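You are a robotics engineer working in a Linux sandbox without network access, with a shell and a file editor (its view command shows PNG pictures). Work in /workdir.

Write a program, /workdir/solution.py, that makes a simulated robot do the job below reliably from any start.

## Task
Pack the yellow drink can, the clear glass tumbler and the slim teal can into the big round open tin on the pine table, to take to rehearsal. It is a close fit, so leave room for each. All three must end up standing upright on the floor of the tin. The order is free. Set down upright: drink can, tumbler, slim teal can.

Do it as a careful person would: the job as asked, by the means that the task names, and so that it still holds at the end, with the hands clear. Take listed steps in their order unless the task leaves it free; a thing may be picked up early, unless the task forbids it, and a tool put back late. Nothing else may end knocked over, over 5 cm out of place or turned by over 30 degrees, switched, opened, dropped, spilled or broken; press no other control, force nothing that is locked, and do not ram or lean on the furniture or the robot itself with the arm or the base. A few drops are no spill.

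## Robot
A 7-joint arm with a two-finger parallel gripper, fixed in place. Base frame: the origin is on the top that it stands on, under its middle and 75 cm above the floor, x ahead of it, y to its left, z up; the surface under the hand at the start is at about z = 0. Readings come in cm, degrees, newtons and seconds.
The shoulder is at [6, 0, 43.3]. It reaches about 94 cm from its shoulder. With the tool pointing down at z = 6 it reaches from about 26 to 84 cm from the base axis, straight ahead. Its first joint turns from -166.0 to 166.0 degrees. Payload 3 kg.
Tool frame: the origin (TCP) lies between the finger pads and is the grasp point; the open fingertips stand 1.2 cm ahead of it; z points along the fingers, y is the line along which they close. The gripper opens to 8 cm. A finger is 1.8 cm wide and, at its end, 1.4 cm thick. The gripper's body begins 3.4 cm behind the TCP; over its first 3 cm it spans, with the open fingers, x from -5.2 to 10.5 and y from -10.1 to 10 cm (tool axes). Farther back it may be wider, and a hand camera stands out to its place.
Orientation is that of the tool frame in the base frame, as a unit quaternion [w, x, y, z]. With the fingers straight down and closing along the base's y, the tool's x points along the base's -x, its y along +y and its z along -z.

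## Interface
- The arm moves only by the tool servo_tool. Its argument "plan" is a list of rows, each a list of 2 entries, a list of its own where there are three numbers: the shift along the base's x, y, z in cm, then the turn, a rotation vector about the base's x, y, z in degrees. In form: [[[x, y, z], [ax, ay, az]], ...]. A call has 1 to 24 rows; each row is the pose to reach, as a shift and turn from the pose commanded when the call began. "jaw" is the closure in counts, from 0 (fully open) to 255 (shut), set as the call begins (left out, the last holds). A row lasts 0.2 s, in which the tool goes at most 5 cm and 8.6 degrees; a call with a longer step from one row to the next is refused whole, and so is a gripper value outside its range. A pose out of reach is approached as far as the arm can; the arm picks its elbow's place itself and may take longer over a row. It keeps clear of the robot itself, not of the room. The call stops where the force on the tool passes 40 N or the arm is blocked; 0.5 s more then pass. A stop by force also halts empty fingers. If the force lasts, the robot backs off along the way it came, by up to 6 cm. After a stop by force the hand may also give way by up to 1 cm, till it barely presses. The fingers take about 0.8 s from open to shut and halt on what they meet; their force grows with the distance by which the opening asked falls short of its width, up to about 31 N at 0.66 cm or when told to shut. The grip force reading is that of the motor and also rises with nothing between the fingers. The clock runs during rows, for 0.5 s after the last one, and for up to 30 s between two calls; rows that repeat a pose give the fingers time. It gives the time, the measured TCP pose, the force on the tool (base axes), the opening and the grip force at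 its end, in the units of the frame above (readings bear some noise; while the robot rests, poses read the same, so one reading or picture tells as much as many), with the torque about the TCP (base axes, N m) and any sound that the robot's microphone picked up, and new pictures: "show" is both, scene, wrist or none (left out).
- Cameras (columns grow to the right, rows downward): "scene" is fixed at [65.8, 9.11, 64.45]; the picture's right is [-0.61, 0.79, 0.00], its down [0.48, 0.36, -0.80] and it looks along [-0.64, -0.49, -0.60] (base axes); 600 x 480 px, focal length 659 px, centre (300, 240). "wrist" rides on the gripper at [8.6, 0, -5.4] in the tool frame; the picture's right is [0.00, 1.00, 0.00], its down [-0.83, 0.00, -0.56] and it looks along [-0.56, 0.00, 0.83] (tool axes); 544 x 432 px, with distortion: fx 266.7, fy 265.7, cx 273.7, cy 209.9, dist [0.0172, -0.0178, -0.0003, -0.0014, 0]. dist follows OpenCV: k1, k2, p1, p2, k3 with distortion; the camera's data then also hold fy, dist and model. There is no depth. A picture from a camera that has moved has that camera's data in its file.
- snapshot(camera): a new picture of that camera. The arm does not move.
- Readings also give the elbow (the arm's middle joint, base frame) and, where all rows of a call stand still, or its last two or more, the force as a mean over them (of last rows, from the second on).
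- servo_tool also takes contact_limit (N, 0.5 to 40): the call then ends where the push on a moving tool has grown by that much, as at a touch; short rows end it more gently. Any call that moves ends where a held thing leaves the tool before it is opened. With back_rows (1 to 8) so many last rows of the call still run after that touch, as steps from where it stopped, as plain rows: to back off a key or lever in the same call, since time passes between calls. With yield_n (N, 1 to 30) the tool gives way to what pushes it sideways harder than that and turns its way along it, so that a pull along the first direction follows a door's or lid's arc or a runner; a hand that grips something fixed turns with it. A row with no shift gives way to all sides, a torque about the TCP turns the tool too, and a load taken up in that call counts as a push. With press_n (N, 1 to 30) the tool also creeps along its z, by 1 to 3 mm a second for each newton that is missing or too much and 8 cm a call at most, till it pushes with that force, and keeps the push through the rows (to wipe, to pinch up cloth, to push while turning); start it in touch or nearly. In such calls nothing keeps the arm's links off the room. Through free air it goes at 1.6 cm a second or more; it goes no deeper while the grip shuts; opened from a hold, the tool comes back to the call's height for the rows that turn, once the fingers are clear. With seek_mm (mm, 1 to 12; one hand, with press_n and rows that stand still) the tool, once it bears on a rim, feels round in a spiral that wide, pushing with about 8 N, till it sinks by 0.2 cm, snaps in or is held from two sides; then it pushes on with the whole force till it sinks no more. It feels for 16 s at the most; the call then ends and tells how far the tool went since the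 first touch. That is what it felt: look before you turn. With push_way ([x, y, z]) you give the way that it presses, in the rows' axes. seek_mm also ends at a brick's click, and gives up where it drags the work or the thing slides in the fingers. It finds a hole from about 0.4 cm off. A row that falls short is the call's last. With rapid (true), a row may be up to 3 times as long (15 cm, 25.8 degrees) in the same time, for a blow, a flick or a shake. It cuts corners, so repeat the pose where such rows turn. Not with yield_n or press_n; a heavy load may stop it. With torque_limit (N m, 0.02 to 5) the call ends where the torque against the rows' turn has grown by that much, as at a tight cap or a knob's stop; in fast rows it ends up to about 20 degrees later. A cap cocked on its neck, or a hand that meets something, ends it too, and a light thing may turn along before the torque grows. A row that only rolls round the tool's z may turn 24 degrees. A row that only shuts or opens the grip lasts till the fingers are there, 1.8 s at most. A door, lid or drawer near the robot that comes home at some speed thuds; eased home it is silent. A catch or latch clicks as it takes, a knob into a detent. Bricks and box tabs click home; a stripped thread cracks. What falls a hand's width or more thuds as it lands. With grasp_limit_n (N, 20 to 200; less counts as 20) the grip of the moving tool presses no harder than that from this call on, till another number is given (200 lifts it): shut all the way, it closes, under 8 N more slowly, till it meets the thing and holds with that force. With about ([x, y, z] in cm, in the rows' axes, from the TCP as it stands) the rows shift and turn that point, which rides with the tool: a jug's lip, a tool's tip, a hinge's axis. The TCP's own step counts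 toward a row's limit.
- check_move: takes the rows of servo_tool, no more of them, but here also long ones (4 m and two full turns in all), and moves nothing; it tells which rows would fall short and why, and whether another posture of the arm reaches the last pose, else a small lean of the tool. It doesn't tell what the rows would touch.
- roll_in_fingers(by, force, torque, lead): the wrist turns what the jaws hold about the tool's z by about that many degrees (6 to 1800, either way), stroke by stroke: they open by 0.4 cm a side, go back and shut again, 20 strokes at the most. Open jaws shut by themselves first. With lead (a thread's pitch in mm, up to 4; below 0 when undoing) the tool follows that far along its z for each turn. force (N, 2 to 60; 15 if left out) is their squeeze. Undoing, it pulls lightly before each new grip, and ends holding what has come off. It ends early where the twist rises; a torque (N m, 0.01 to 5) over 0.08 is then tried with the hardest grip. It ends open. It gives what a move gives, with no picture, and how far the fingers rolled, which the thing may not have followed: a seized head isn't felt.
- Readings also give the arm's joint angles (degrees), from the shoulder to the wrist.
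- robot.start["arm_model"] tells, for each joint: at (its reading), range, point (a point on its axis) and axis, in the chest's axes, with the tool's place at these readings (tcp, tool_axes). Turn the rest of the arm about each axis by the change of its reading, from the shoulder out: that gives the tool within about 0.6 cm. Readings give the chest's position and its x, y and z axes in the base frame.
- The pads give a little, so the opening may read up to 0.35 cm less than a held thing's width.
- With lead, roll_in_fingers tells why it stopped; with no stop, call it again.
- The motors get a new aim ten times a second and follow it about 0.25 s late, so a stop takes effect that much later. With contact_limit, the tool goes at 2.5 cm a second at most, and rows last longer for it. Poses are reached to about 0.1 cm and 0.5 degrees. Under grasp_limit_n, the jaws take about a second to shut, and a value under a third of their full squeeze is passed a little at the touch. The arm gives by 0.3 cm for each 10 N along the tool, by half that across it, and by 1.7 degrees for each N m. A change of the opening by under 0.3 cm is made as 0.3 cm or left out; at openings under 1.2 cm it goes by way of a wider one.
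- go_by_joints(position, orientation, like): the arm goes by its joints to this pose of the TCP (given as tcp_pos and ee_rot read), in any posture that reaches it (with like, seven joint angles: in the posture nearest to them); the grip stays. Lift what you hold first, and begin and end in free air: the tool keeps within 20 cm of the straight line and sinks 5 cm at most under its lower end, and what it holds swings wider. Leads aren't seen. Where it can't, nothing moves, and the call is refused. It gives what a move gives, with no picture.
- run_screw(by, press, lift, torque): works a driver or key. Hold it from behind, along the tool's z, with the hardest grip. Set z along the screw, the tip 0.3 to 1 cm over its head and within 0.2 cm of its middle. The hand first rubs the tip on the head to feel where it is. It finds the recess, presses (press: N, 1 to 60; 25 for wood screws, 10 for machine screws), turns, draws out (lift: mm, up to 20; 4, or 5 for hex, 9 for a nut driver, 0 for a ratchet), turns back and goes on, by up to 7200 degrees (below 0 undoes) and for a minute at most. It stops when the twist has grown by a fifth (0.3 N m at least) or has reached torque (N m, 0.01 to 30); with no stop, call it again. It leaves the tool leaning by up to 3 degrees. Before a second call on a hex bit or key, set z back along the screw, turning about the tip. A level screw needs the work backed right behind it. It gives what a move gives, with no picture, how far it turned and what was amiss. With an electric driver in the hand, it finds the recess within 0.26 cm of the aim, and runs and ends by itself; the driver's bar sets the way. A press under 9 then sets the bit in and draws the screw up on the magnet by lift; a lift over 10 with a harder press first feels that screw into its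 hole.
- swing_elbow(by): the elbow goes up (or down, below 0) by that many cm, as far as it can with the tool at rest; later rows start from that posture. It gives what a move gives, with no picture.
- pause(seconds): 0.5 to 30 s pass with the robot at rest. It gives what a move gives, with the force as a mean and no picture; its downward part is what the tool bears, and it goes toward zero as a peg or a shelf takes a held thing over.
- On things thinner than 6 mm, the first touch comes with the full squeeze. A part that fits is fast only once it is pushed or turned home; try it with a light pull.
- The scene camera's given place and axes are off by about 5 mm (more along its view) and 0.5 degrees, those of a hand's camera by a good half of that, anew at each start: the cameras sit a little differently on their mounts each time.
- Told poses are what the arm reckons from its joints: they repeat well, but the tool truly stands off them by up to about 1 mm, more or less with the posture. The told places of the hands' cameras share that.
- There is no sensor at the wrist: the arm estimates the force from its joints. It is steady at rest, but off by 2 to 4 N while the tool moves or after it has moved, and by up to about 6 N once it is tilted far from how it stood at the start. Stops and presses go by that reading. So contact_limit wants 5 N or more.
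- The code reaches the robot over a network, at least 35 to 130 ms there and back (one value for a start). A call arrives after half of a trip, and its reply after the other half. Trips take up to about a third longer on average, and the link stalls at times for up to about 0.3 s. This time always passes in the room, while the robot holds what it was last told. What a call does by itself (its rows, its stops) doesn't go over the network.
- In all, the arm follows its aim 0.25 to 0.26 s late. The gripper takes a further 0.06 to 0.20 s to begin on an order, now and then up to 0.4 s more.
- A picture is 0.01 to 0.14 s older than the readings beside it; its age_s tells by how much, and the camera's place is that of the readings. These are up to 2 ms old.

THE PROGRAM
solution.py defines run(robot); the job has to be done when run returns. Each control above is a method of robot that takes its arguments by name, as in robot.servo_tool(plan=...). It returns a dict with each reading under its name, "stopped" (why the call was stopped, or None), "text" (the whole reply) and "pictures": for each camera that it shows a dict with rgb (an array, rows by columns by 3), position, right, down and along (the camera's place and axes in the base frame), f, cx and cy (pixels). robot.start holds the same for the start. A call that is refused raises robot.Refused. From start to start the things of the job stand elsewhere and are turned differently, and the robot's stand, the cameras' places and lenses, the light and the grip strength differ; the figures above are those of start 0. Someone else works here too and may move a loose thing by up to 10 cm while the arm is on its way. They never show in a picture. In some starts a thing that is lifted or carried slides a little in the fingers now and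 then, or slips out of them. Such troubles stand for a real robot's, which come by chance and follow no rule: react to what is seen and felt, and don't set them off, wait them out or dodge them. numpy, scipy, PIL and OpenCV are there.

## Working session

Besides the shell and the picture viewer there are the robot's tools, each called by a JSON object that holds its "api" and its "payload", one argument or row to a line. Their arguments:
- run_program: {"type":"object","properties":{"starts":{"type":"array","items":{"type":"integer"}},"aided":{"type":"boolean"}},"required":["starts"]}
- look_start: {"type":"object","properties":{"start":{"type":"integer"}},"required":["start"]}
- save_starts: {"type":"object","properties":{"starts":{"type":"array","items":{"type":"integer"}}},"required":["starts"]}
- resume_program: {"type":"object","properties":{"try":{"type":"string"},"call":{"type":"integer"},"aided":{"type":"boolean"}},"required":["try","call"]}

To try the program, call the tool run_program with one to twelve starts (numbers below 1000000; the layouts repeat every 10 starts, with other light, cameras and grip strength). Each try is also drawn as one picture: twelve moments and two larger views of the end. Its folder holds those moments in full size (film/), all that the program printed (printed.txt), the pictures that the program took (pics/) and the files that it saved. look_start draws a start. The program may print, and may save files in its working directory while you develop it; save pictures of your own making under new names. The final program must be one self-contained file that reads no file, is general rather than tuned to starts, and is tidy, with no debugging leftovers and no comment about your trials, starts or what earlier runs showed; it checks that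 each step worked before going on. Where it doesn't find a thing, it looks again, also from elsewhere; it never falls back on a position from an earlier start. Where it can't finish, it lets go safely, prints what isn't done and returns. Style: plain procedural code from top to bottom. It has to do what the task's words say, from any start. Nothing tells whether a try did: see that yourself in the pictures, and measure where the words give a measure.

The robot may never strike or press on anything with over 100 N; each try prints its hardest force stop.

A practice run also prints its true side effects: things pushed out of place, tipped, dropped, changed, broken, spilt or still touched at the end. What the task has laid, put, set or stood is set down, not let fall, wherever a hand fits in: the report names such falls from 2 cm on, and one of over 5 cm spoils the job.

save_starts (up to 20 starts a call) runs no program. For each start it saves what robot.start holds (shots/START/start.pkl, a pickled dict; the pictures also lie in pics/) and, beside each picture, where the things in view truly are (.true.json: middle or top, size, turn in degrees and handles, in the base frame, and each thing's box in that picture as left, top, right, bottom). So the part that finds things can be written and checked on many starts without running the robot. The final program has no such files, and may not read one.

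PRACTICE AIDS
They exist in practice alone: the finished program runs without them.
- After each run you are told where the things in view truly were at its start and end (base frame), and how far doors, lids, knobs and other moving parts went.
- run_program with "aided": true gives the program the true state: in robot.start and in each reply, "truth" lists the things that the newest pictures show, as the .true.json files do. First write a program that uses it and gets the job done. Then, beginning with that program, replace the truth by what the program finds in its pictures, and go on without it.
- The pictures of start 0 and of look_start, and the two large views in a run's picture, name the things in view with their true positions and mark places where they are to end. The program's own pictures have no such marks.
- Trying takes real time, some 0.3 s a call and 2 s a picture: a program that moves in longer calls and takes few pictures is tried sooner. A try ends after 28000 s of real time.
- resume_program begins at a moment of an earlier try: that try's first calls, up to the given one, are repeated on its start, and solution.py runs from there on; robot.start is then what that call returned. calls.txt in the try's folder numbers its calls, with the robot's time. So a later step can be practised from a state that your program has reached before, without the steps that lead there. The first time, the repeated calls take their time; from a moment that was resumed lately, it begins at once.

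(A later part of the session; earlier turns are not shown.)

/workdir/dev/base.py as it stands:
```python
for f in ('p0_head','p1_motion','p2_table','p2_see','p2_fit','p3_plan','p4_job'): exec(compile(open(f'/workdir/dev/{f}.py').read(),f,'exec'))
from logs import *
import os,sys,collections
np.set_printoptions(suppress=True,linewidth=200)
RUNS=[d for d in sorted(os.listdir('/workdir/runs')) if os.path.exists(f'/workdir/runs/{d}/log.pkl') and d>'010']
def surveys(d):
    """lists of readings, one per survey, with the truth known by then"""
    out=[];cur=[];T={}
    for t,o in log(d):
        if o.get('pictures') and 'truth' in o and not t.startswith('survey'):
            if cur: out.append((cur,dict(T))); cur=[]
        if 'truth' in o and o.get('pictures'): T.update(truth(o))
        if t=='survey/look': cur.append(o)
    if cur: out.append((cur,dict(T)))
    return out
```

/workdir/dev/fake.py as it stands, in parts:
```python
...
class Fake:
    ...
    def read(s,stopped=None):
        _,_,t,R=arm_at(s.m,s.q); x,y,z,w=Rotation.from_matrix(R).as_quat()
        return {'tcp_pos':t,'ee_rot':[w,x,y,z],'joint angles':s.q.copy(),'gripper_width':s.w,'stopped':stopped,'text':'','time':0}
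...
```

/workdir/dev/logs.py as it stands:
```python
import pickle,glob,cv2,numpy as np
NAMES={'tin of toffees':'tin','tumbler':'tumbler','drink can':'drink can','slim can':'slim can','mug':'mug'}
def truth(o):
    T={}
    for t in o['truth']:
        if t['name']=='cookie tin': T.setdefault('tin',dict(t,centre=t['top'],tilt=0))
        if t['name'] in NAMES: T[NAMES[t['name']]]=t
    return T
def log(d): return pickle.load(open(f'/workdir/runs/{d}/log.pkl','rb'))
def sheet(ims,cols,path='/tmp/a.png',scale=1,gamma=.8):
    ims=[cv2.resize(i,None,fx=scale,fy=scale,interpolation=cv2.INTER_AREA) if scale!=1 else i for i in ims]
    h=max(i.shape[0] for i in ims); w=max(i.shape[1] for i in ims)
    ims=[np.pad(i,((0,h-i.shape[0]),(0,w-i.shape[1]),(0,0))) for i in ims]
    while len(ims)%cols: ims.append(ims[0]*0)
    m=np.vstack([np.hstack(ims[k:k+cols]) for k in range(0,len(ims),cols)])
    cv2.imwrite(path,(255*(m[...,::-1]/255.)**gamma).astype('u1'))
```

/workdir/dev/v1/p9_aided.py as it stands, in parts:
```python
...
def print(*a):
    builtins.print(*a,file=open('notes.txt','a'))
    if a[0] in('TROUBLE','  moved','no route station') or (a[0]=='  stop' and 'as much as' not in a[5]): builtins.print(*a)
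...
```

```bash
cd /workdir/dev && cat build.sh spy.py rep.py ed.py && sh build.sh && wc -l ../solution.py && python3 -m pyflakes ../solution.py 2>&1 | head; awk 'length>120' ../solution.py
```

```text
cd /workdir/dev; cat p0_head.py p1_motion.py p2_table.py p2_see.py p2_fit.py p3_plan.py p4_job.py $1 > ../solution.py; python3 -c "import ast;ast.parse(open('../solution.py').read())"; wc -l ../solution.py


# ---- development only
import pickle, builtins, time
LOG = []
def say(*a):
    builtins.print(*a, file=open('notes.txt', 'a'))
def print(*a):
    say(*a); builtins.print(str(a[0] if len(a) == 1 else a)[:110])
W = {}
class Spy:
    def __init__(s, r): s.r = r; s.start = r.start; s.Refused = r.Refused; s.n = 0
    def __getattr__(s, k):
        f = getattr(s.r, k)
        def g(**kw):
            o = f(**kw); s.n += 1
            if k != 'check_move':
                import inspect
                tag = '/'.join(x.function for x in inspect.stack(0)[1:6][::-1] if x.function not in ('run', 'real_run', 'follow', 'move', 'g', '<module>', 'wrapped'))
                w = W.get('w', {})
                LOG.append((tag, dict(o, call=s.n, load=w.get('load'), places=dict(w.get('places', {})), packed=list(w.get('packed', [])), mount=w.get('mount'), table=w.get('table'))))
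                if k == 'snapshot': return o
                if o['stopped'] or o.get('sound') or k != 'servo_tool':
                    say('   ', s.n, k, tag, o['time'], o['tcp_pos'], o['force'], o['gripper_width'], (o['stopped'] or '')[:90], o.get('sound', ''), o['joint angles'] if k != 'servo_tool' else '')
            return o
        return g
def traced(fn):
    def wrapped(world, *a):
        W['w'] = world
        t = time.process_time()
        try:
            r = fn(world, *a)
        finally:
            say(fn.__name__, [x for x in a if isinstance(x, str)], 'call', world['robot'].n, 't', world['reading']['time'], 'cpu %.1f' % (time.process_time() - t), here(world).round(1).tolist(), 'w', world['reading']['gripper_width'], np.round(world['reading']['joint angles']).tolist())
        if fn.__name__ == 'survey': say('   places', {k: v.round(1).tolist() for k, v in world['places'].items()}, world['packed'], world['mount'].round(2), {k: np.round(v, 1).tolist() for k, v in world.get('lying', {}).items()})
        return r
    return wrapped
for _n in ('survey', 'pick_up', 'carry', 'set_down', 'let_go'):
    globals()[_n] = traced(globals()[_n])
real_run = run
def run(robot):
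    LOG.append(('start', dict(robot.start)))
    try: real_run(Spy(robot))
    finally: pickle.dump(LOG, open('log.pkl', 'wb'))
exec(open('/workdir/dev/base.py').read())
for d in RUNS:
    if not d.startswith(tuple(sys.argv[1:])): continue
    L=log(d); T0={};T={}; ev=[]
    for t,o in L:
        if 'truth' in o and o.get('pictures'):
            tt=truth(o)
            for k,v in tt.items(): T0.setdefault(k,v)
            T.update(tt)
        st=o.get('stopped') or ''
        if 'left the tool' in st:
            ld=o['load']; pts=in_base(pose_of(o),load_points(ld))[0]
            ev.append('SLIP %s f%.1f d%.0f'%(ld['name'][:4],pts[:,2].min(),np.linalg.norm(pts[:,:2].mean(0)-o['places']['tin'])))
        elif st and 'set_down' not in t: ev.append('STOP '+t+' '+st[:50])
        if o.get('sound'): ev.append('snd '+str(o['sound'])[:20])
    if not T: print(d,ev); continue
    c={k:np.array(v['centre'][:2]) for k,v in T.items()}
    gaps=[TIN_INSIDE-RADIUS[n]-np.linalg.norm(c[n]-c[TIN]) for n in ORDER]+[np.linalg.norm(c[a]-c[b])-RADIUS[a]-RADIUS[b] for a in ORDER for b in ORDER if a<b]
    print(d,'gap %.1f'%min(gaps),'tilt',max(T[n]['tilt'] for n in ORDER),'tin %.1f'%np.linalg.norm(c[TIN]-T0[TIN]['centre'][:2]),ev)
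def sub(f,a,b):
    s=open(f).read(); assert s.count(a)==1,(f,a,s.count(a)); open(f,'w').write(s.replace(a,b))
def between(f,a,b,new):
    s=open(f).read(); i=s.index(a); j=s.index(b,i) if b else len(s); open(f,'w').write(s[:i]+new+s[j:])
1010 ../solution.py
1010 ../solution.py
python3.13: No module named pyflakes
    c, s, energy = [cv2.GaussianBlur(a.mean(-1), (0, 0), 0.8) for a in (gx * gx - gy * gy, 2 * gx * gy, gx * gx + gy * gy)]
```

{"api": "run_program", "payload": {
  "starts": [1000,1001,1002,1003,1004,1005,1006,1007,1008,1009]
}}

```text
start 1000: the program ran to its end; ended at 158 s after 111 calls; force stops 0; side effects: none; picture: runs/028_start1000/film.png
truly, at the start (base frame, cm): drink can middle [13.9, -17.2, 5.8], turned -47.0 degrees; cookie tin top [6.4, -34.9, 0.4], turned 161.0 degrees; tumbler middle [37.5, -33.4, 4.6], turned -43.0 degrees; slim can middle [28.2, -49.4, 6.7], turned 50.0 degrees
truly, at the end (base frame, cm): drink can middle [10.8, -34.8, 6.2], turned 25.0 degrees; tumbler middle [2.9, -33.2, 5.0], turned 10.0 degrees; slim can middle [6.1, -40.0, 7.1], turned -4.0 degrees; tin of toffees middle [6.4, -34.9, 3.8], turned 161.0 degrees

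start 1001: the program ran to its end; ended at 159 s after 113 calls; force stops 0; side effects: none; picture: runs/028_start1001/film.png
truly, at the start (base frame, cm): drink can middle [53.7, 38.2, 5.8], turned -130.0 degrees; cookie tin top [43.1, 22.2, 0.4], turned 143.0 degrees; tumbler middle [41.2, 49.3, 4.6], turned 47.0 degrees; slim can middle [76.2, 43.7, 6.7], turned 47.0 degrees; tin of toffees middle [43.1, 22.2, 3.8], turned 143.0 degrees
truly, at the end (base frame, cm): drink can middle [38.8, 23.8, 6.2], turned 152.0 degrees; tumbler middle [45.6, 19.2, 5.0], turned 17.0 degrees; slim can middle [45.2, 26.8, 7.1], turned -90.0 degrees; tin of toffees middle [43.1, 22.2, 3.8], turned 143.0 degrees

start 1002: the program ran to its end; ended at 259 s after 186 calls; force stops 0; side effects: none; picture: runs/028_start1002/film.png
truly, at the start (base frame, cm): drink can middle [41.2, 35.4, 5.8], turned -68.0 degrees; cookie tin top [52.4, 8.3, 0.4], turned -14.0 degrees; tumbler middle [33.7, 20.2, 4.6], turned -143.0 degrees; slim can middle [75.0, 44.7, 6.7], turned -138.0 degrees; tin of toffees middle [52.4, 8.3, 3.8], turned -14.0 degrees
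truly, at the end (base frame, cm): drink can middle [48.8, 5.3, 6.2], turned -82.0 degrees; tumbler middle [56.0, 9.0, 5.0], turned -134.0 degrees; slim can middle [49.1, 12.3, 7.1], turned 156.0 degrees; tin of toffees middle [52.4, 8.3, 3.8], turned -14.0 degrees
Trying again: the drink can is no longer where it was
Trying again: the drink can slipped out

start 1003: the program ran to its end; ended at 164 s after 113 calls; force stops 0; side effects: none; picture: runs/028_start1003/film.png
truly, at the start (base frame, cm): drink can middle [22.1, 8.1, 5.8], turned 31.0 degrees; cookie tin top [56.1, 11.0, 0.4], turned 25.0 degrees; tumbler middle [31.2, 20.4, 4.6], turned 45.0 degrees; slim can middle [39.4, 27.6, 6.7], turned 47.0 degrees; lid middle [23.3, -16.3, 0.9], turned -45.0 degrees; tin of toffees middle [56.1, 11.0, 3.8], turned 25.0 degrees
truly, at the end (base frame, cm): drink can middle [58.4, 14.7, 6.2], turned 88.0 degrees; tumbler middle [55.8, 7.1, 5.0], turned -7.0 degrees; slim can middle [51.2, 13.2, 7.1], turned -37.0 degrees; tin of toffees middle [56.1, 11.0, 3.8], turned 25.0 degrees

start 1004: the program ran to its end; ended at 167 s after 113 calls; force stops 0; side effects: none; picture: runs/028_start1004/film.png
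truly, at the start (base frame, cm): drink can middle [46.9, 54.0, 5.8], turned -17.0 degrees; cookie tin top [57.1, 30.9, 0.4], turned -165.0 degrees; tumbler middle [55.6, 60.1, 4.6], turned -138.0 degrees; slim can middle [70.4, 45.0, 6.7], turned -41.0 degrees; tin of toffees middle [57.1, 30.9, 3.8], turned -165.0 degrees
truly, at the end (base frame, cm): drink can middle [52.7, 29.2, 6.2], turned -68.0 degrees; tumbler middle [60.8, 30.5, 5.0], turned 61.0 degrees; slim can middle [55.4, 35.9, 7.1], turned 5.0 degrees; tin of toffees middle [57.1, 30.9, 3.8], turned -165.0 degrees

start 1005: the program ran to its end; ended at 222 s after 147 calls; force stops 0; side effects: none; picture: runs/028_start1005/film.png
truly, at the start (base frame, cm): drink can middle [25.1, 35.4, 5.8], turned -33.0 degrees; cookie tin top [36.1, 7.7, 0.4], turned 98.0 degrees; tumbler middle [47.8, 54.8, 4.6], turned -132.0 degrees; slim can middle [70.3, 56.1, 6.7], turned -45.0 degrees
truly, at the end (base frame, cm): drink can middle [31.5, 7.6, 6.2], turned -108.0 degrees; cookie tin top [36.1, 7.7, 0.4], turned 98.0 degrees; tumbler middle [39.7, 6.0, 5.0], turned 160.0 degrees; slim can middle [36.4, 12.9, 7.1], turned 172.0 degrees; tin of toffees middle [36.1, 7.7, 3.8], turned 98.0 degrees
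Trying again: the tumbler is no longer where it was

start 1006: the program ran to its end; ended at 249 s after 189 calls; force stops 0; side effects: none; picture: runs/028_start1006/film.png
truly, at the start (base frame, cm): drink can middle [32.9, 29.6, 5.8], turned -45.0 degrees; cookie tin top [48.9, 20.2, 0.4], turned -133.0 degrees; tumbler middle [45.0, 49.3, 4.6], turned -45.0 degrees; slim can middle [80.2, 43.4, 6.7], turned 59.0 degrees
truly, at the end (base frame, cm): drink can middle [45.2, 23.0, 6.2], turned 27.0 degrees; tumbler middle [50.2, 16.5, 5.0], turned -78.0 degrees; slim can middle [52.3, 23.8, 7.1], turned -42.0 degrees; tin of toffees middle [48.9, 20.2, 3.8], turned -133.0 degrees
Trying again: the slim can slipped out
Trying again: the slim can slipped out

start 1007: the program ran to its end; ended at 272 s after 200 calls; force stops 0; side effects: slim can tipped; picture: runs/028_start1007/film.png
truly, at the start (base frame, cm): drink can middle [21.3, 32.5, 5.8], turned -140.0 degrees; cookie tin top [45.9, 27.9, 0.4], turned 113.0 degrees; tumbler middle [40.4, 50.1, 4.6], turned 126.0 degrees; slim can middle [64.2, 43.0, 6.7], turned -45.0 degrees; tin of toffees middle [45.9, 27.9, 3.8], turned 113.0 degrees
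truly, at the end (base frame, cm): drink can middle [42.2, 24.9, 6.2], turned 175.0 degrees; tumbler middle [49.5, 28.7, 5.0], turned 104.0 degrees; slim can middle [54.8, 46.2, 2.7], turned -108.0 degrees; tin of toffees middle [45.9, 27.9, 3.8], turned 113.0 degrees
Trying again: the slim can slipped out
Trying again: the slim can slipped out
Trying again: the slim can slipped out
Not done: the slim can does not stand in the tin.

start 1008: the program ran to its end; ended at 266 s after 193 calls; force stops 0; side effects: none; picture: runs/028_start1008/film.png
truly, at the start (base frame, cm): drink can middle [41.7, 50.4, 5.8], turned -162.0 degrees; cookie tin top [42.5, 13.9, 0.4], turned 74.0 degrees; tumbler middle [48.0, 35.6, 4.6], turned 127.0 degrees; slim can middle [55.1, 28.7, 6.7], turned -45.0 degrees; tin of toffees middle [42.5, 13.9, 3.8], turned 74.0 degrees; lid middle [19.8, -12.7, 0.9], turned -45.0 degrees
truly, at the end (base frame, cm): drink can middle [40.1, 17.6, 6.2], turned -98.0 degrees; tumbler middle [42.6, 10.0, 5.0], turned 58.0 degrees; slim can middle [47.2, 16.0, 7.1], turned -69.0 degrees; tin of toffees middle [42.5, 13.9, 3.8], turned 74.0 degrees
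Trying again: the drink can slipped out
Trying again: the drink can slipped out

start 1009: the program ran to its end; ended at 156 s after 113 calls; force stops 0; side effects: none; picture: runs/028_start1009/film.png
truly, at the start (base frame, cm): drink can middle [5.4, -16.5, 5.8], turned -27.0 degrees; cookie tin top [11.9, -39.2, 0.4], turned -25.0 degrees; tumbler middle [31.7, -31.9, 4.6], turned 140.0 degrees; slim can middle [41.3, -41.0, 6.7], turned -130.0 degrees
truly, at the end (base frame, cm): drink can middle [15.4, -36.4, 6.2], turned 85.0 degrees; cookie tin top [11.9, -39.2, 0.4], turned -25.0 degrees; tumbler middle [8.1, -39.7, 5.0], turned 104.0 degrees; slim can middle [14.9, -43.3, 7.1], turned -159.0 degrees; tin of toffees middle [11.9, -39.2, 3.8], turned -25.0 degrees
```

View /workdir/runs/028_start1007/film.png

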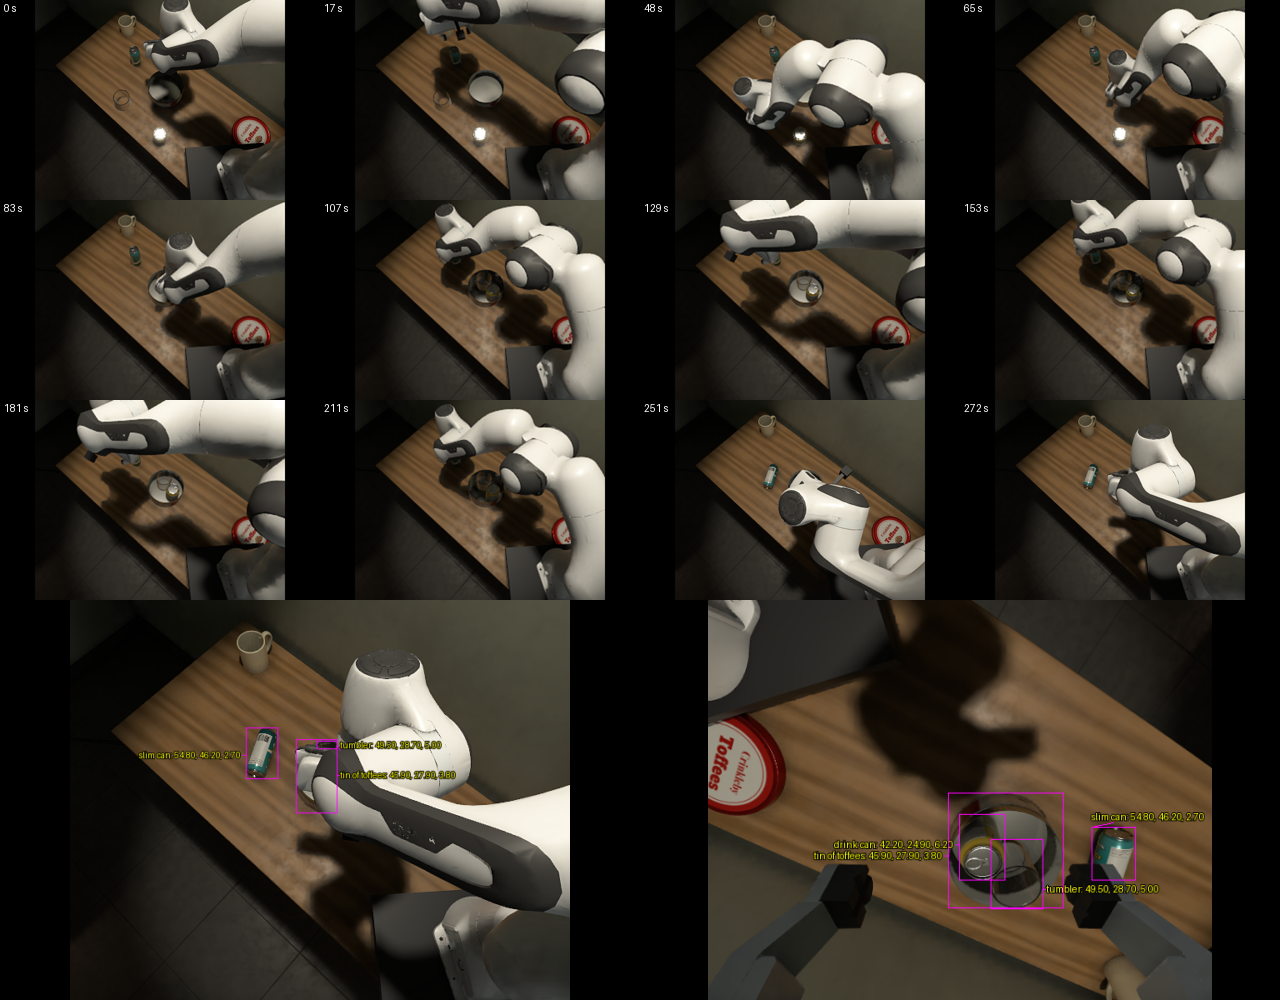

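```bash
cd /workdir/runs/028_start1007; ls . pics | head -80; cat printed.txt; grep -n -i "left the tool\|slip" calls.txt | head; sed -n 1,5p calls.txt; cp /workdir/solution.py /workdir/dev/good_v2.py; mkdir -p /workdir/dev/v2; cp /workdir/dev/p[0-4]*.py /workdir/dev/v2/
```

```text
.:
calls.txt
film
film.png
pics
printed.txt
solution.py

pics:
000_scene.json
000_scene.png
000_wrist.json
000_wrist.png
004_wrist.json
004_wrist.png
008_wrist.json
008_wrist.png
012_wrist.json
012_wrist.png
015_wrist.json
015_wrist.png
019_wrist.json
019_wrist.png
022_wrist.json
022_wrist.png
026_wrist.json
026_wrist.png
029_wrist.json
029_wrist.png
030_scene.json
030_scene.png
035_wrist.json
035_wrist.png
046_wrist.json
046_wrist.png
055_wrist.json
055_wrist.png
060_wrist.json
060_wrist.png
071_wrist.json
071_wrist.png
080_wrist.json
080_wrist.png
085_wrist.json
085_wrist.png
100_wrist.json
100_wrist.png
104_wrist.json
104_wrist.png
107_wrist.json
107_wrist.png
111_wrist.json
111_wrist.png
114_wrist.json
114_wrist.png
118_wrist.json
118_wrist.png
121_wrist.json
121_wrist.png
125_wrist.json
125_wrist.png
126_scene.json
126_scene.png
131_wrist.json
131_wrist.png
147_wrist.json
147_wrist.png
150_wrist.json
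150_wrist.png
153_wrist.json
153_wrist.png
157_wrist.json
157_wrist.png
160_wrist.json
160_wrist.png
163_wrist.json
163_wrist.png
167_wrist.json
167_wrist.png
170_wrist.json
Trying again: the slim can slipped out
Trying again: the slim can slipped out
Trying again: the slim can slipped out
Not done: the slim can does not stand in the tin.
1 0.8 s servo_tool
2 1.0 s check_move
3 4.2 s servo_tool
4 5.0 s servo_tool
5 5.1 s check_move
```

```bash
cd /workdir/dev; cat base.py; ls ../runs | tr '\n' ' ' | cut -c1-1500; echo; for d in 028_start1007 027_start86 011_start33; do ls ../runs/$d/pics | grep png | tr '\n' ' '; echo; done; grep -n "" ../runs/028_start1007/calls.txt | sed -n '175,200p' | tr '\n' ';'
```

```text
for f in ('p0_head','p1_motion','p2_table','p2_see','p2_fit','p3_plan','p4_job'): exec(compile(open(f'/workdir/dev/{f}.py').read(),f,'exec'))
from logs import *
import os,sys,collections
np.set_printoptions(suppress=True,linewidth=200)
RUNS=[d for d in sorted(os.listdir('/workdir/runs')) if os.path.exists(f'/workdir/runs/{d}/log.pkl') and d>'010']
def surveys(d):
    """lists of readings, one per survey, with the truth known by then"""
    out=[];cur=[];T={}
    for t,o in log(d):
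        if o.get('pictures') and 'truth' in o and not t.startswith('survey'):
            if cur: out.append((cur,dict(T))); cur=[]
        if 'truth' in o and o.get('pictures'): T.update(truth(o))
        if t=='survey/look': cur.append(o)
    if cur: out.append((cur,dict(T)))
    return out
002_start6 002_start9 003_start0 004_start3 007_start6 007_start9 008_start0 008_start1 008_start11 008_start13 008_start2 008_start20 008_start25 008_start3 008_start4 008_start5 008_start7 008_start8 009_start7 010_start11 010_start13 010_start7 010_start9 011_start30 011_start31 011_start32 011_start33 011_start34 011_start35 011_start36 011_start37 011_start38 011_start39 011_start40 011_start58 012_start33 012_start36 012_start41 012_start42 012_start43 012_start44 012_start45 012_start46 012_start47 012_start48 012_start49 012_start50 013_start45 014_start51 014_start52 014_start53 014_start54 014_start55 014_start56 014_start57 014_start59 014_start60 014_start61 014_start62 014_start63 015_start64 015_start65 015_start66 015_start67 015_start68 015_start69 015_start70 015_start71 015_start72 015_start73 015_start74 015_start75 024_start0 024_start2 024_start3 024_start4 024_start5 024_start8 025_start74 026_start228 026_start250 026_start266 026_start324 026_start353 026_start358 026_start68 026_start77 026_start79 026_start80 026_start81 026_start82 027_start83 027_start84 027_start85 027_start86 027_start87 027_start88 027_start89 027_start90 027_start91 027_start92 027_start93 027_start94 028_start1000 028_start1001 028_start1002 028_start1003 028_start1004 028_start1005 028_start1006 028_start1007 028_start1008 028_start1009 

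000_scene.png 000_wrist.png 004_wrist.png 008_wrist.png 012_wrist.png 015_wrist.png 019_wrist.png 022_wrist.png 026_wrist.png 029_wrist.png 030_scene.png 035_wrist.png 046_wrist.png 055_wrist.png 060_wrist.png 071_wrist.png 080_wrist.png 085_wrist.png 100_wrist.png 104_wrist.png 107_wrist.png 111_wrist.png 114_wrist.png 118_wrist.png 121_wrist.png 125_wrist.png 126_scene.png 131_wrist.png 147_wrist.png 150_wrist.png 153_wrist.png 157_wrist.png 160_wrist.png 163_wrist.png 167_wrist.png 170_wrist.png 171_scene.png 175_wrist.png 190_wrist.png 193_wrist.png 196_wrist.png 199_wrist.png 203_wrist.png 206_wrist.png 209_wrist.png 212_wrist.png 214_scene.png 217_wrist.png 220_wrist.png 224_wrist.png 227_wrist.png 230_wrist.png 231_scene.png 
000_scene.png 000_wrist.png 004_wrist.png 008_wrist.png 012_wrist.png 015_wrist.png 019_wrist.png 022_wrist.png 026_wrist.png 029_wrist.png 030_scene.png 035_wrist.png 043_wrist.png 047_wrist.png 050_wrist.png 054_wrist.png 057_wrist.png 061_wrist.png 064_wrist.png 068_wrist.png 069_scene.png 074_wrist.png 091_wrist.png 095_wrist.png 098_wrist.png 102_wrist.png 105_wrist.png 109_wrist.png 112_wrist.png 116_wrist.png 117_scene.png 120_wrist.png 124_wrist.png 127_wrist.png 131_wrist.png 134_wrist.png 135_scene.png 140_wrist.png 155_wrist.png 159_wrist.png 162_wrist.png 165_wrist.png 169_wrist.png 172_wrist.png 175_wrist.png 179_wrist.png 180_scene.png 183_wrist.png 186_wrist.png 190_wrist.png 193_wrist.png 196_wrist.png 197_scene.png 201_wrist.png 211_wrist.png 219_wrist.png 224_wrist.png 234_wrist.png 242_wrist.png 248_wrist.png 251_wrist.png 254_wrist.png 257_wrist.png 261_wrist.png 264_wrist.png 267_wrist.png 270_wrist.png 271_scene.png 274_wrist.png 277_wrist.png 280_wrist.png 283_wrist.png 287_wrist.png 288_scene.png 
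000_scene.png 000_wrist.png 004_scene.png 004_wrist.png 007_scene.png 007_wrist.png 010_scene.png 010_wrist.png 013_scene.png 013_wrist.png 018_wrist.png 026_wrist.png 035_wrist.png 041_wrist.png 055_scene.png 055_wrist.png 058_scene.png 058_wrist.png 061_scene.png 061_wrist.png 064_scene.png 064_wrist.png 068_scene.png 068_wrist.png 071_scene.png 071_wrist.png 074_scene.png 074_wrist.png 077_scene.png 077_wrist.png 080_scene.png 080_wrist.png 085_wrist.png 092_scene.png 092_wrist.png 095_scene.png 095_wrist.png 098_scene.png 098_wrist.png 101_scene.png 101_wrist.png 104_scene.png 104_wrist.png 107_scene.png 107_wrist.png 110_scene.png 110_wrist.png 113_scene.png 113_wrist.png 116_scene.png 116_wrist.png 120_wrist.png 127_scene.png 127_wrist.png 130_scene.png 130_wrist.png 133_scene.png 133_wrist.png 136_scene.png 136_wrist.png 139_scene.png 139_wrist.png 142_scene.png 142_wrist.png 145_scene.png 145_wrist.png 148_scene.png 148_wrist.png 151_scene.png 151_wrist.png 155_wrist.png 162_scene.png 162_wrist.png 165_scene.png 165_wrist.png 168_scene.png 168_wrist.png 171_scene.png 171_wrist.png 174_scene.png 174_wrist.png 177_scene.png 177_wrist.png 180_scene.png 180_wrist.png 183_scene.png 183_wrist.png 186_scene.png 186_wrist.png 190_wrist.png 196_scene.png 196_wrist.png 199_scene.png 199_wrist.png 202_scene.png 202_wrist.png 205_scene.png 205_wrist.png 208_scene.png 208_wrist.png 211_scene.png 211_wrist.png 214_scene.png 214_wrist.png 217_scene.png 217_wrist.png 220_scene.png 220_wrist.png 
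175:175 238.5 s check_move;176:176 241.5 s servo_tool;177:177 242.4 s servo_tool;178:178 242.5 s check_move;179:179 246.3 s servo_tool;180:180 247.1 s servo_tool;181:181 247.2 s check_move;182:182 249.7 s servo_tool;183:183 250.5 s servo_tool;184:184 250.6 s snapshot;185:185 253.8 s check_move;186:186 256.2 s servo_tool;187:187 257.1 s servo_tool;188:188 257.4 s check_move;189:189 260.0 s servo_tool;190:190 260.8 s servo_tool;191:191 261.0 s check_move;192:192 264.2 s servo_tool;193:193 265.0 s servo_tool;194:194 265.2 s check_move;195:195 268.0 s servo_tool;196:196 268.8 s servo_tool;197:197 269.0 s check_move;198:198 271.0 s servo_tool;199:199 271.8 s servo_tool;200:200 272.0 s snapshot;
```

```bash
cd /workdir/dev; cat > m.py <<'E'
import sys
from PIL import Image
def mont(files,out,cols=3,scale=1.0):
    ims=[Image.open(f).convert('RGB') if isinstance(f,str) else Image.fromarray(f) for f in files]
    w,h=int(544*scale),int(432*scale)
    M=Image.new('RGB',(w*cols,h*((len(ims)+cols-1)//cols)))
    for k,i in enumerate(ims): M.paste(i.resize((w,h),Image.LANCZOS),(w*(k%cols),h*(k//cols)))
    M.save(out)
E
python3 -c "
from m import *
mont(['/workdir/runs/028_start1007/pics/%03d_wrist.png'%k for k in (190,193,196,199,203,206,209,212,220)],'/tmp/a.png')
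mont(['/workdir/runs/027_start86/pics/%03d_wrist.png'%k for k in (91,95,98,102,105,109,112,116,124)],'/tmp/b.png')
"; cat logs.py
```

```text
import pickle,glob,cv2,numpy as np
NAMES={'tin of toffees':'tin','tumbler':'tumbler','drink can':'drink can','slim can':'slim can','mug':'mug'}
def truth(o):
    T={}
    for t in o['truth']:
        if t['name']=='cookie tin': T.setdefault('tin',dict(t,centre=t['top'],tilt=0))
        if t['name'] in NAMES: T[NAMES[t['name']]]=t
    return T
def log(d): return pickle.load(open(f'/workdir/runs/{d}/log.pkl','rb'))
def sheet(ims,cols,path='/tmp/a.png',scale=1,gamma=.8):
    ims=[cv2.resize(i,None,fx=scale,fy=scale,interpolation=cv2.INTER_AREA) if scale!=1 else i for i in ims]
    h=max(i.shape[0] for i in ims); w=max(i.shape[1] for i in ims)
    ims=[np.pad(i,((0,h-i.shape[0]),(0,w-i.shape[1]),(0,0))) for i in ims]
    while len(ims)%cols: ims.append(ims[0]*0)
    m=np.vstack([np.hstack(ims[k:k+cols]) for k in range(0,len(ims),cols)])
    cv2.imwrite(path,(255*(m[...,::-1]/255.)**gamma).astype('u1'))
```

View /tmp/a.png

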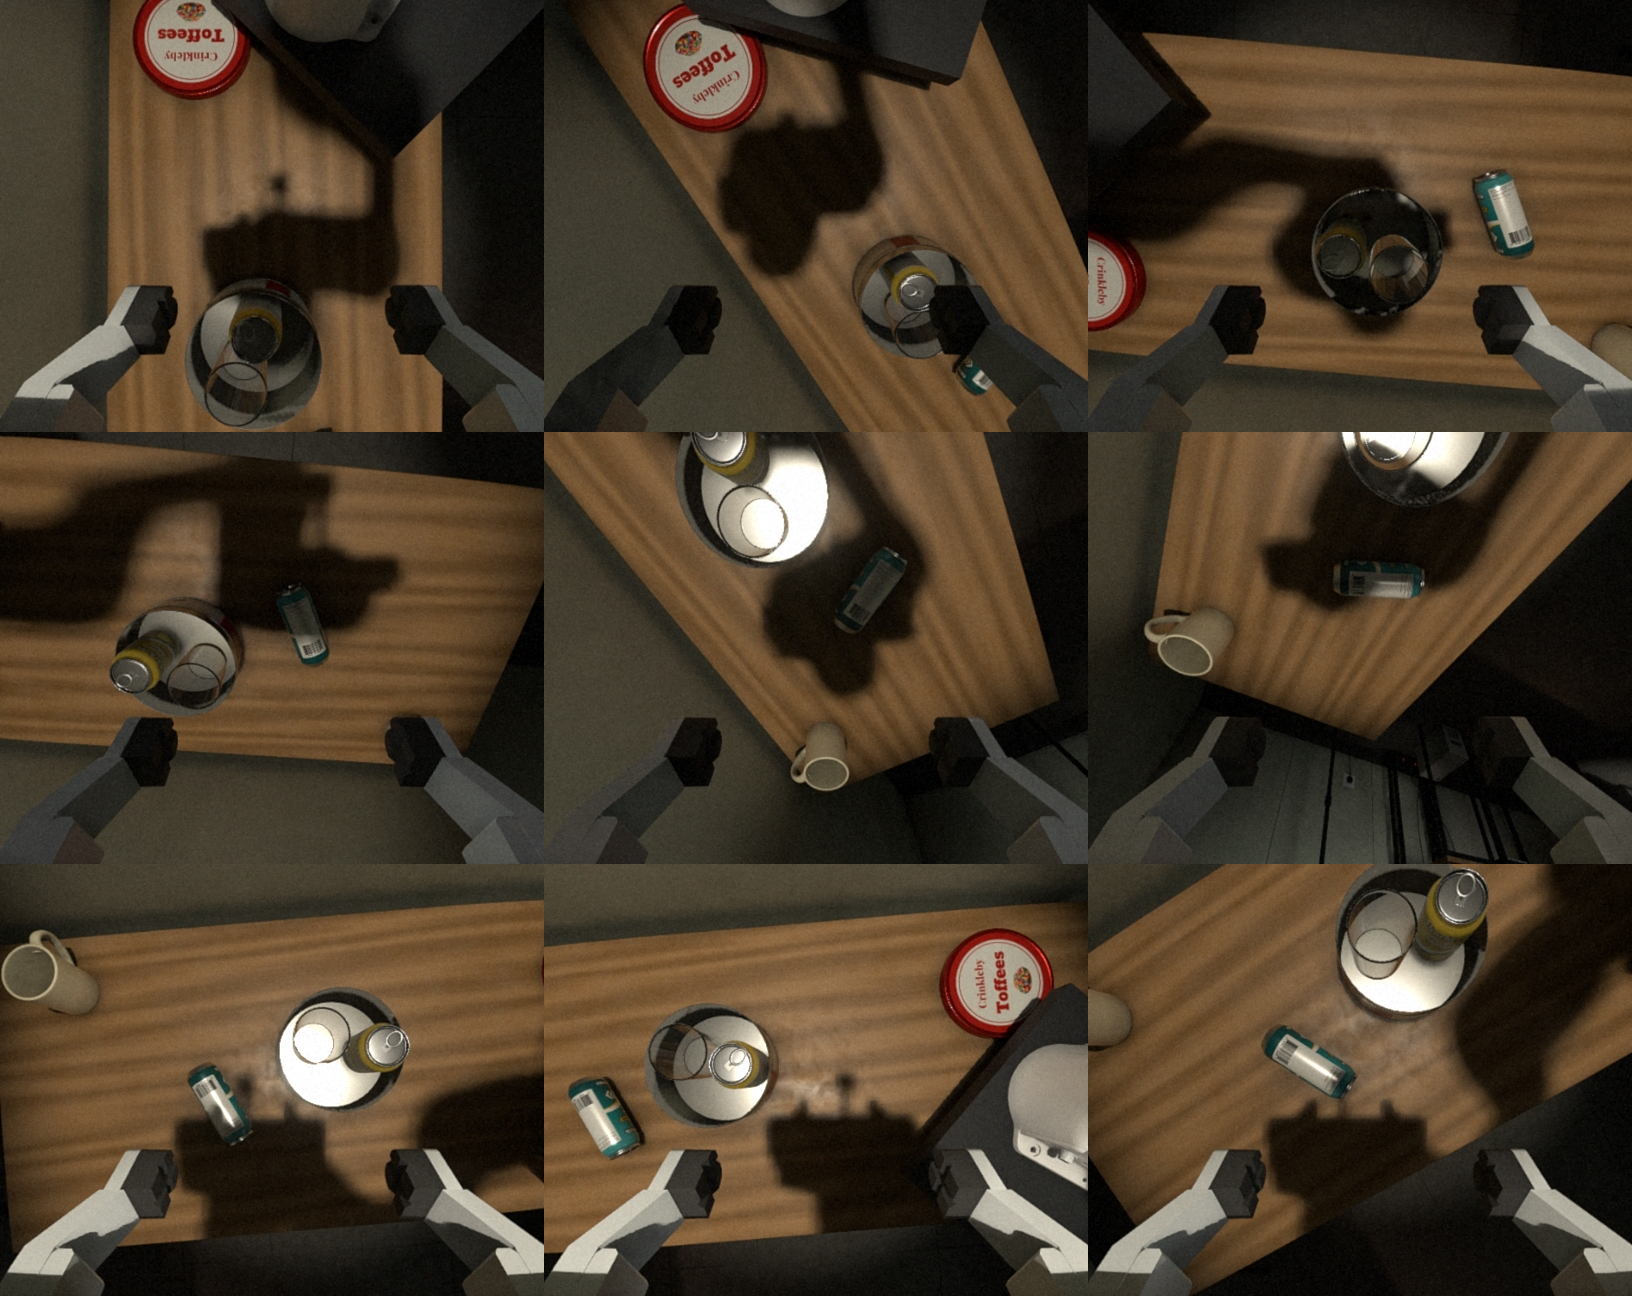

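View /tmp/b.png

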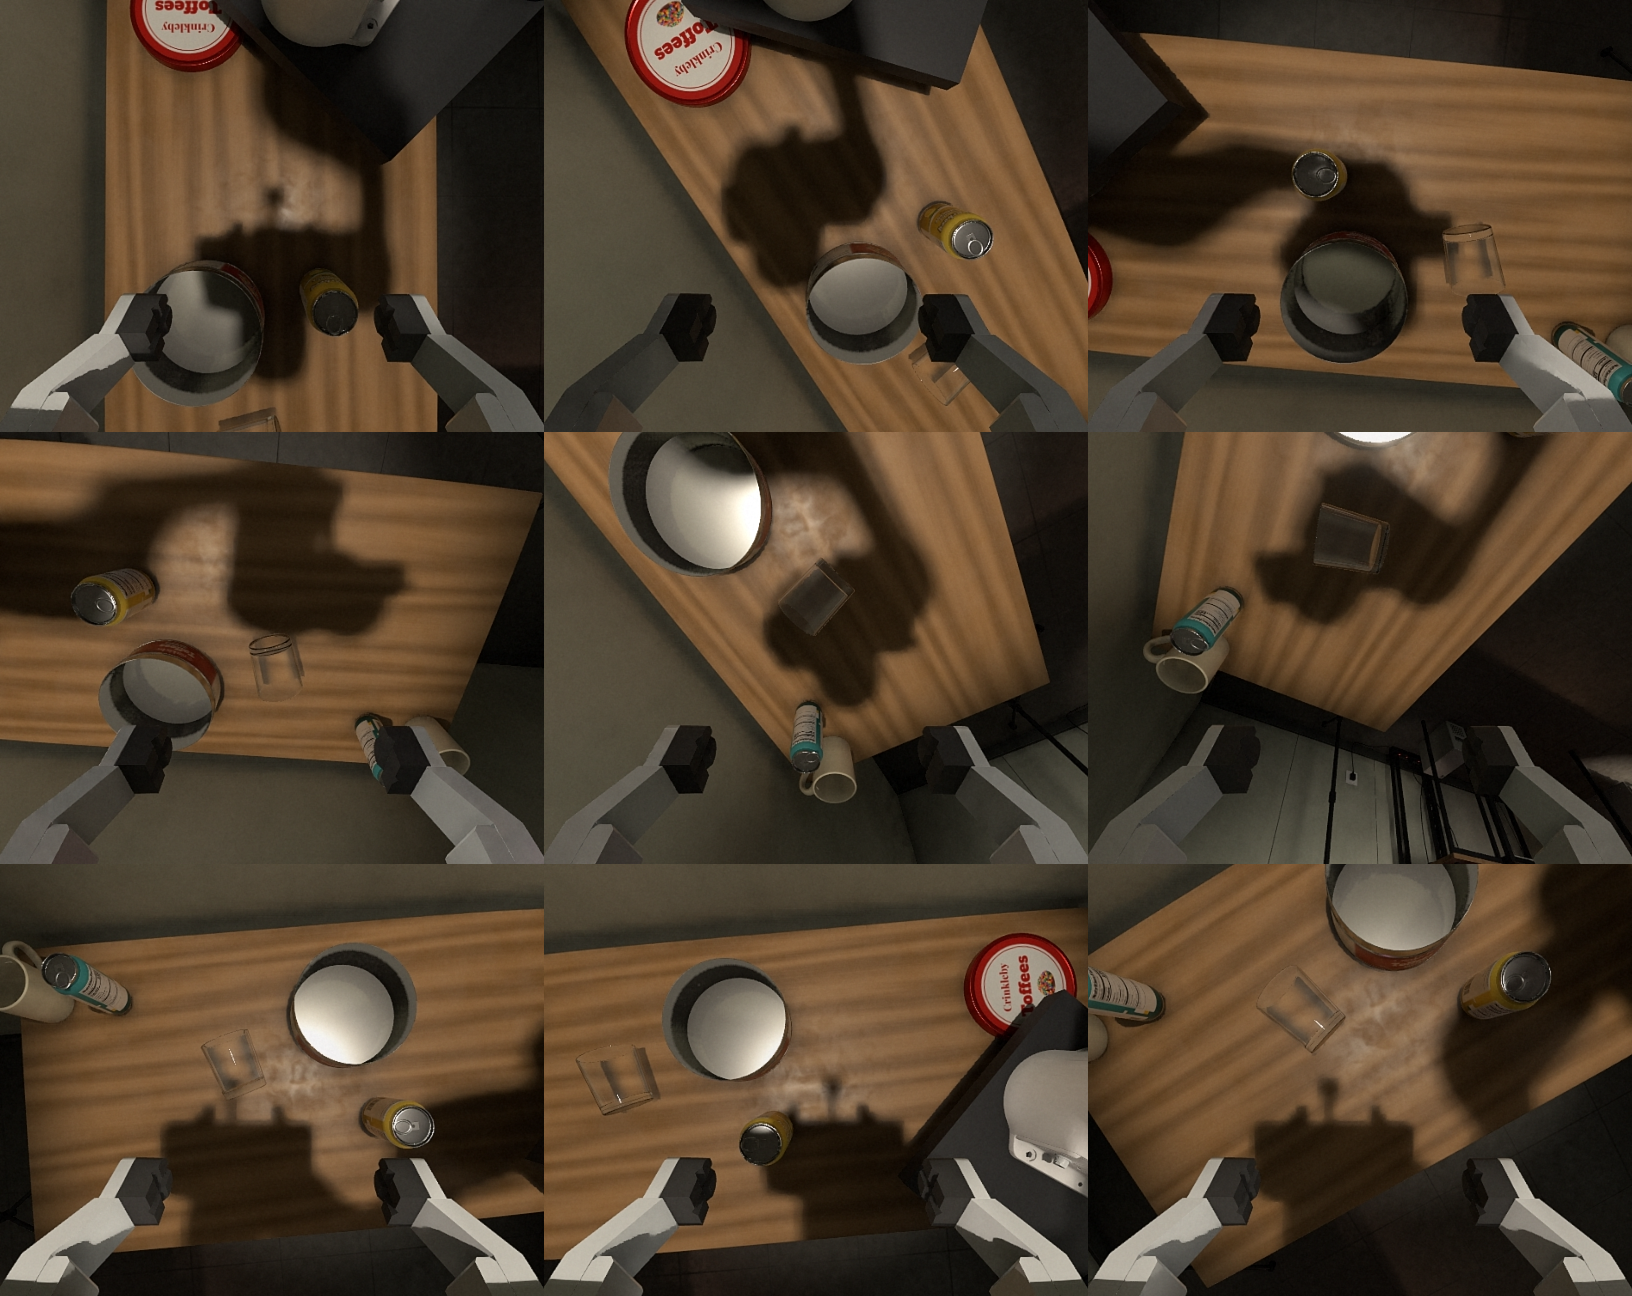

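```bash
cd /workdir/dev; python3 -c "
exec(open('base.py').read())
for d in ('027_start86','011_start33'):
    L=log(d)
    for t,o in L[::-1]:
        if o.get('pictures') and 'truth' in o:
            x=[v for v in o['truth'] if v.get('tilt',0)>20]
            if x: print(d,o['call'] if 'call' in o else '',x); break
print(o['truth'])
"; cat ../runs/028_start1007/pics/199_wrist.json
python3 -c "
from PIL import Image
a=Image.open('/workdir/runs/028_start1007/pics/196_wrist.png').crop((360,150,480,270)).resize((720,720),Image.BICUBIC)
b=Image.open('/workdir/runs/027_start86/pics/102_wrist.png').crop((220,180,340,300)).resize((720,720),Image.BICUBIC)
M=Image.new('RGB',(1440,720));M.paste(a,(0,0));M.paste(b,(720,0));M.save('/tmp/a.png')"
```

```text
027_start86 254 [{'name': 'tumbler', 'centre': [56.9, 38.8, 3.8], 'size': [8.0, 7.8, 9.2], 'yaw': -113.0, 'tilt': 87, 'foot_top_z': [-1.9, 9.5]}]
011_start33 206 [{'name': 'drink can', 'centre': [47.4, 1.3, 3.3], 'size': [6.6, 6.6, 11.5], 'yaw': -145.0, 'tilt': 90, 'foot_top_z': [-0.4, 7.0]}]
[{'name': 'drink can', 'centre': [47.4, 1.3, 3.3], 'size': [6.6, 6.6, 11.5], 'yaw': -145.0, 'tilt': 90, 'foot_top_z': [-0.4, 7.0]}, {'name': 'cookie tin', 'top': [56.1, 11.0, 0.4], 'size': [13.2, 13.2], 'yaw': 25.0}, {'name': 'tumbler', 'centre': [59.8, 10.5, 5.0], 'size': [8.0, 7.8, 9.2], 'yaw': -73.0, 'tilt': 0, 'foot_top_z': [0.4, 9.6]}, {'name': 'slim can', 'centre': [39.4, 27.6, 6.7], 'size': [5.3, 5.3, 13.4], 'yaw': 47.0, 'tilt': 0, 'foot_top_z': [0.0, 13.4]}, {'name': 'tin of toffees', 'centre': [56.1, 11.0, 3.8], 'size': [18.2, 18.2, 7.6], 'yaw': 25.0, 'tilt': 0, 'foot_top_z': [0.0, 7.6]}]
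{"position": [40.79, 51.87, 44.09], "right": [0.641, 0.7675, 0.0041], "down": [0.7107, -0.5956, 0.3746], "along": [0.2899, -0.2373, -0.9272], "f": 266.7, "cx": 273.7, "cy": 209.9, "fy": 265.7, "dist": [0.0172, -0.0178, -0.0003, -0.0014, 0], "model": "radial", "age_s": 0.129}
```

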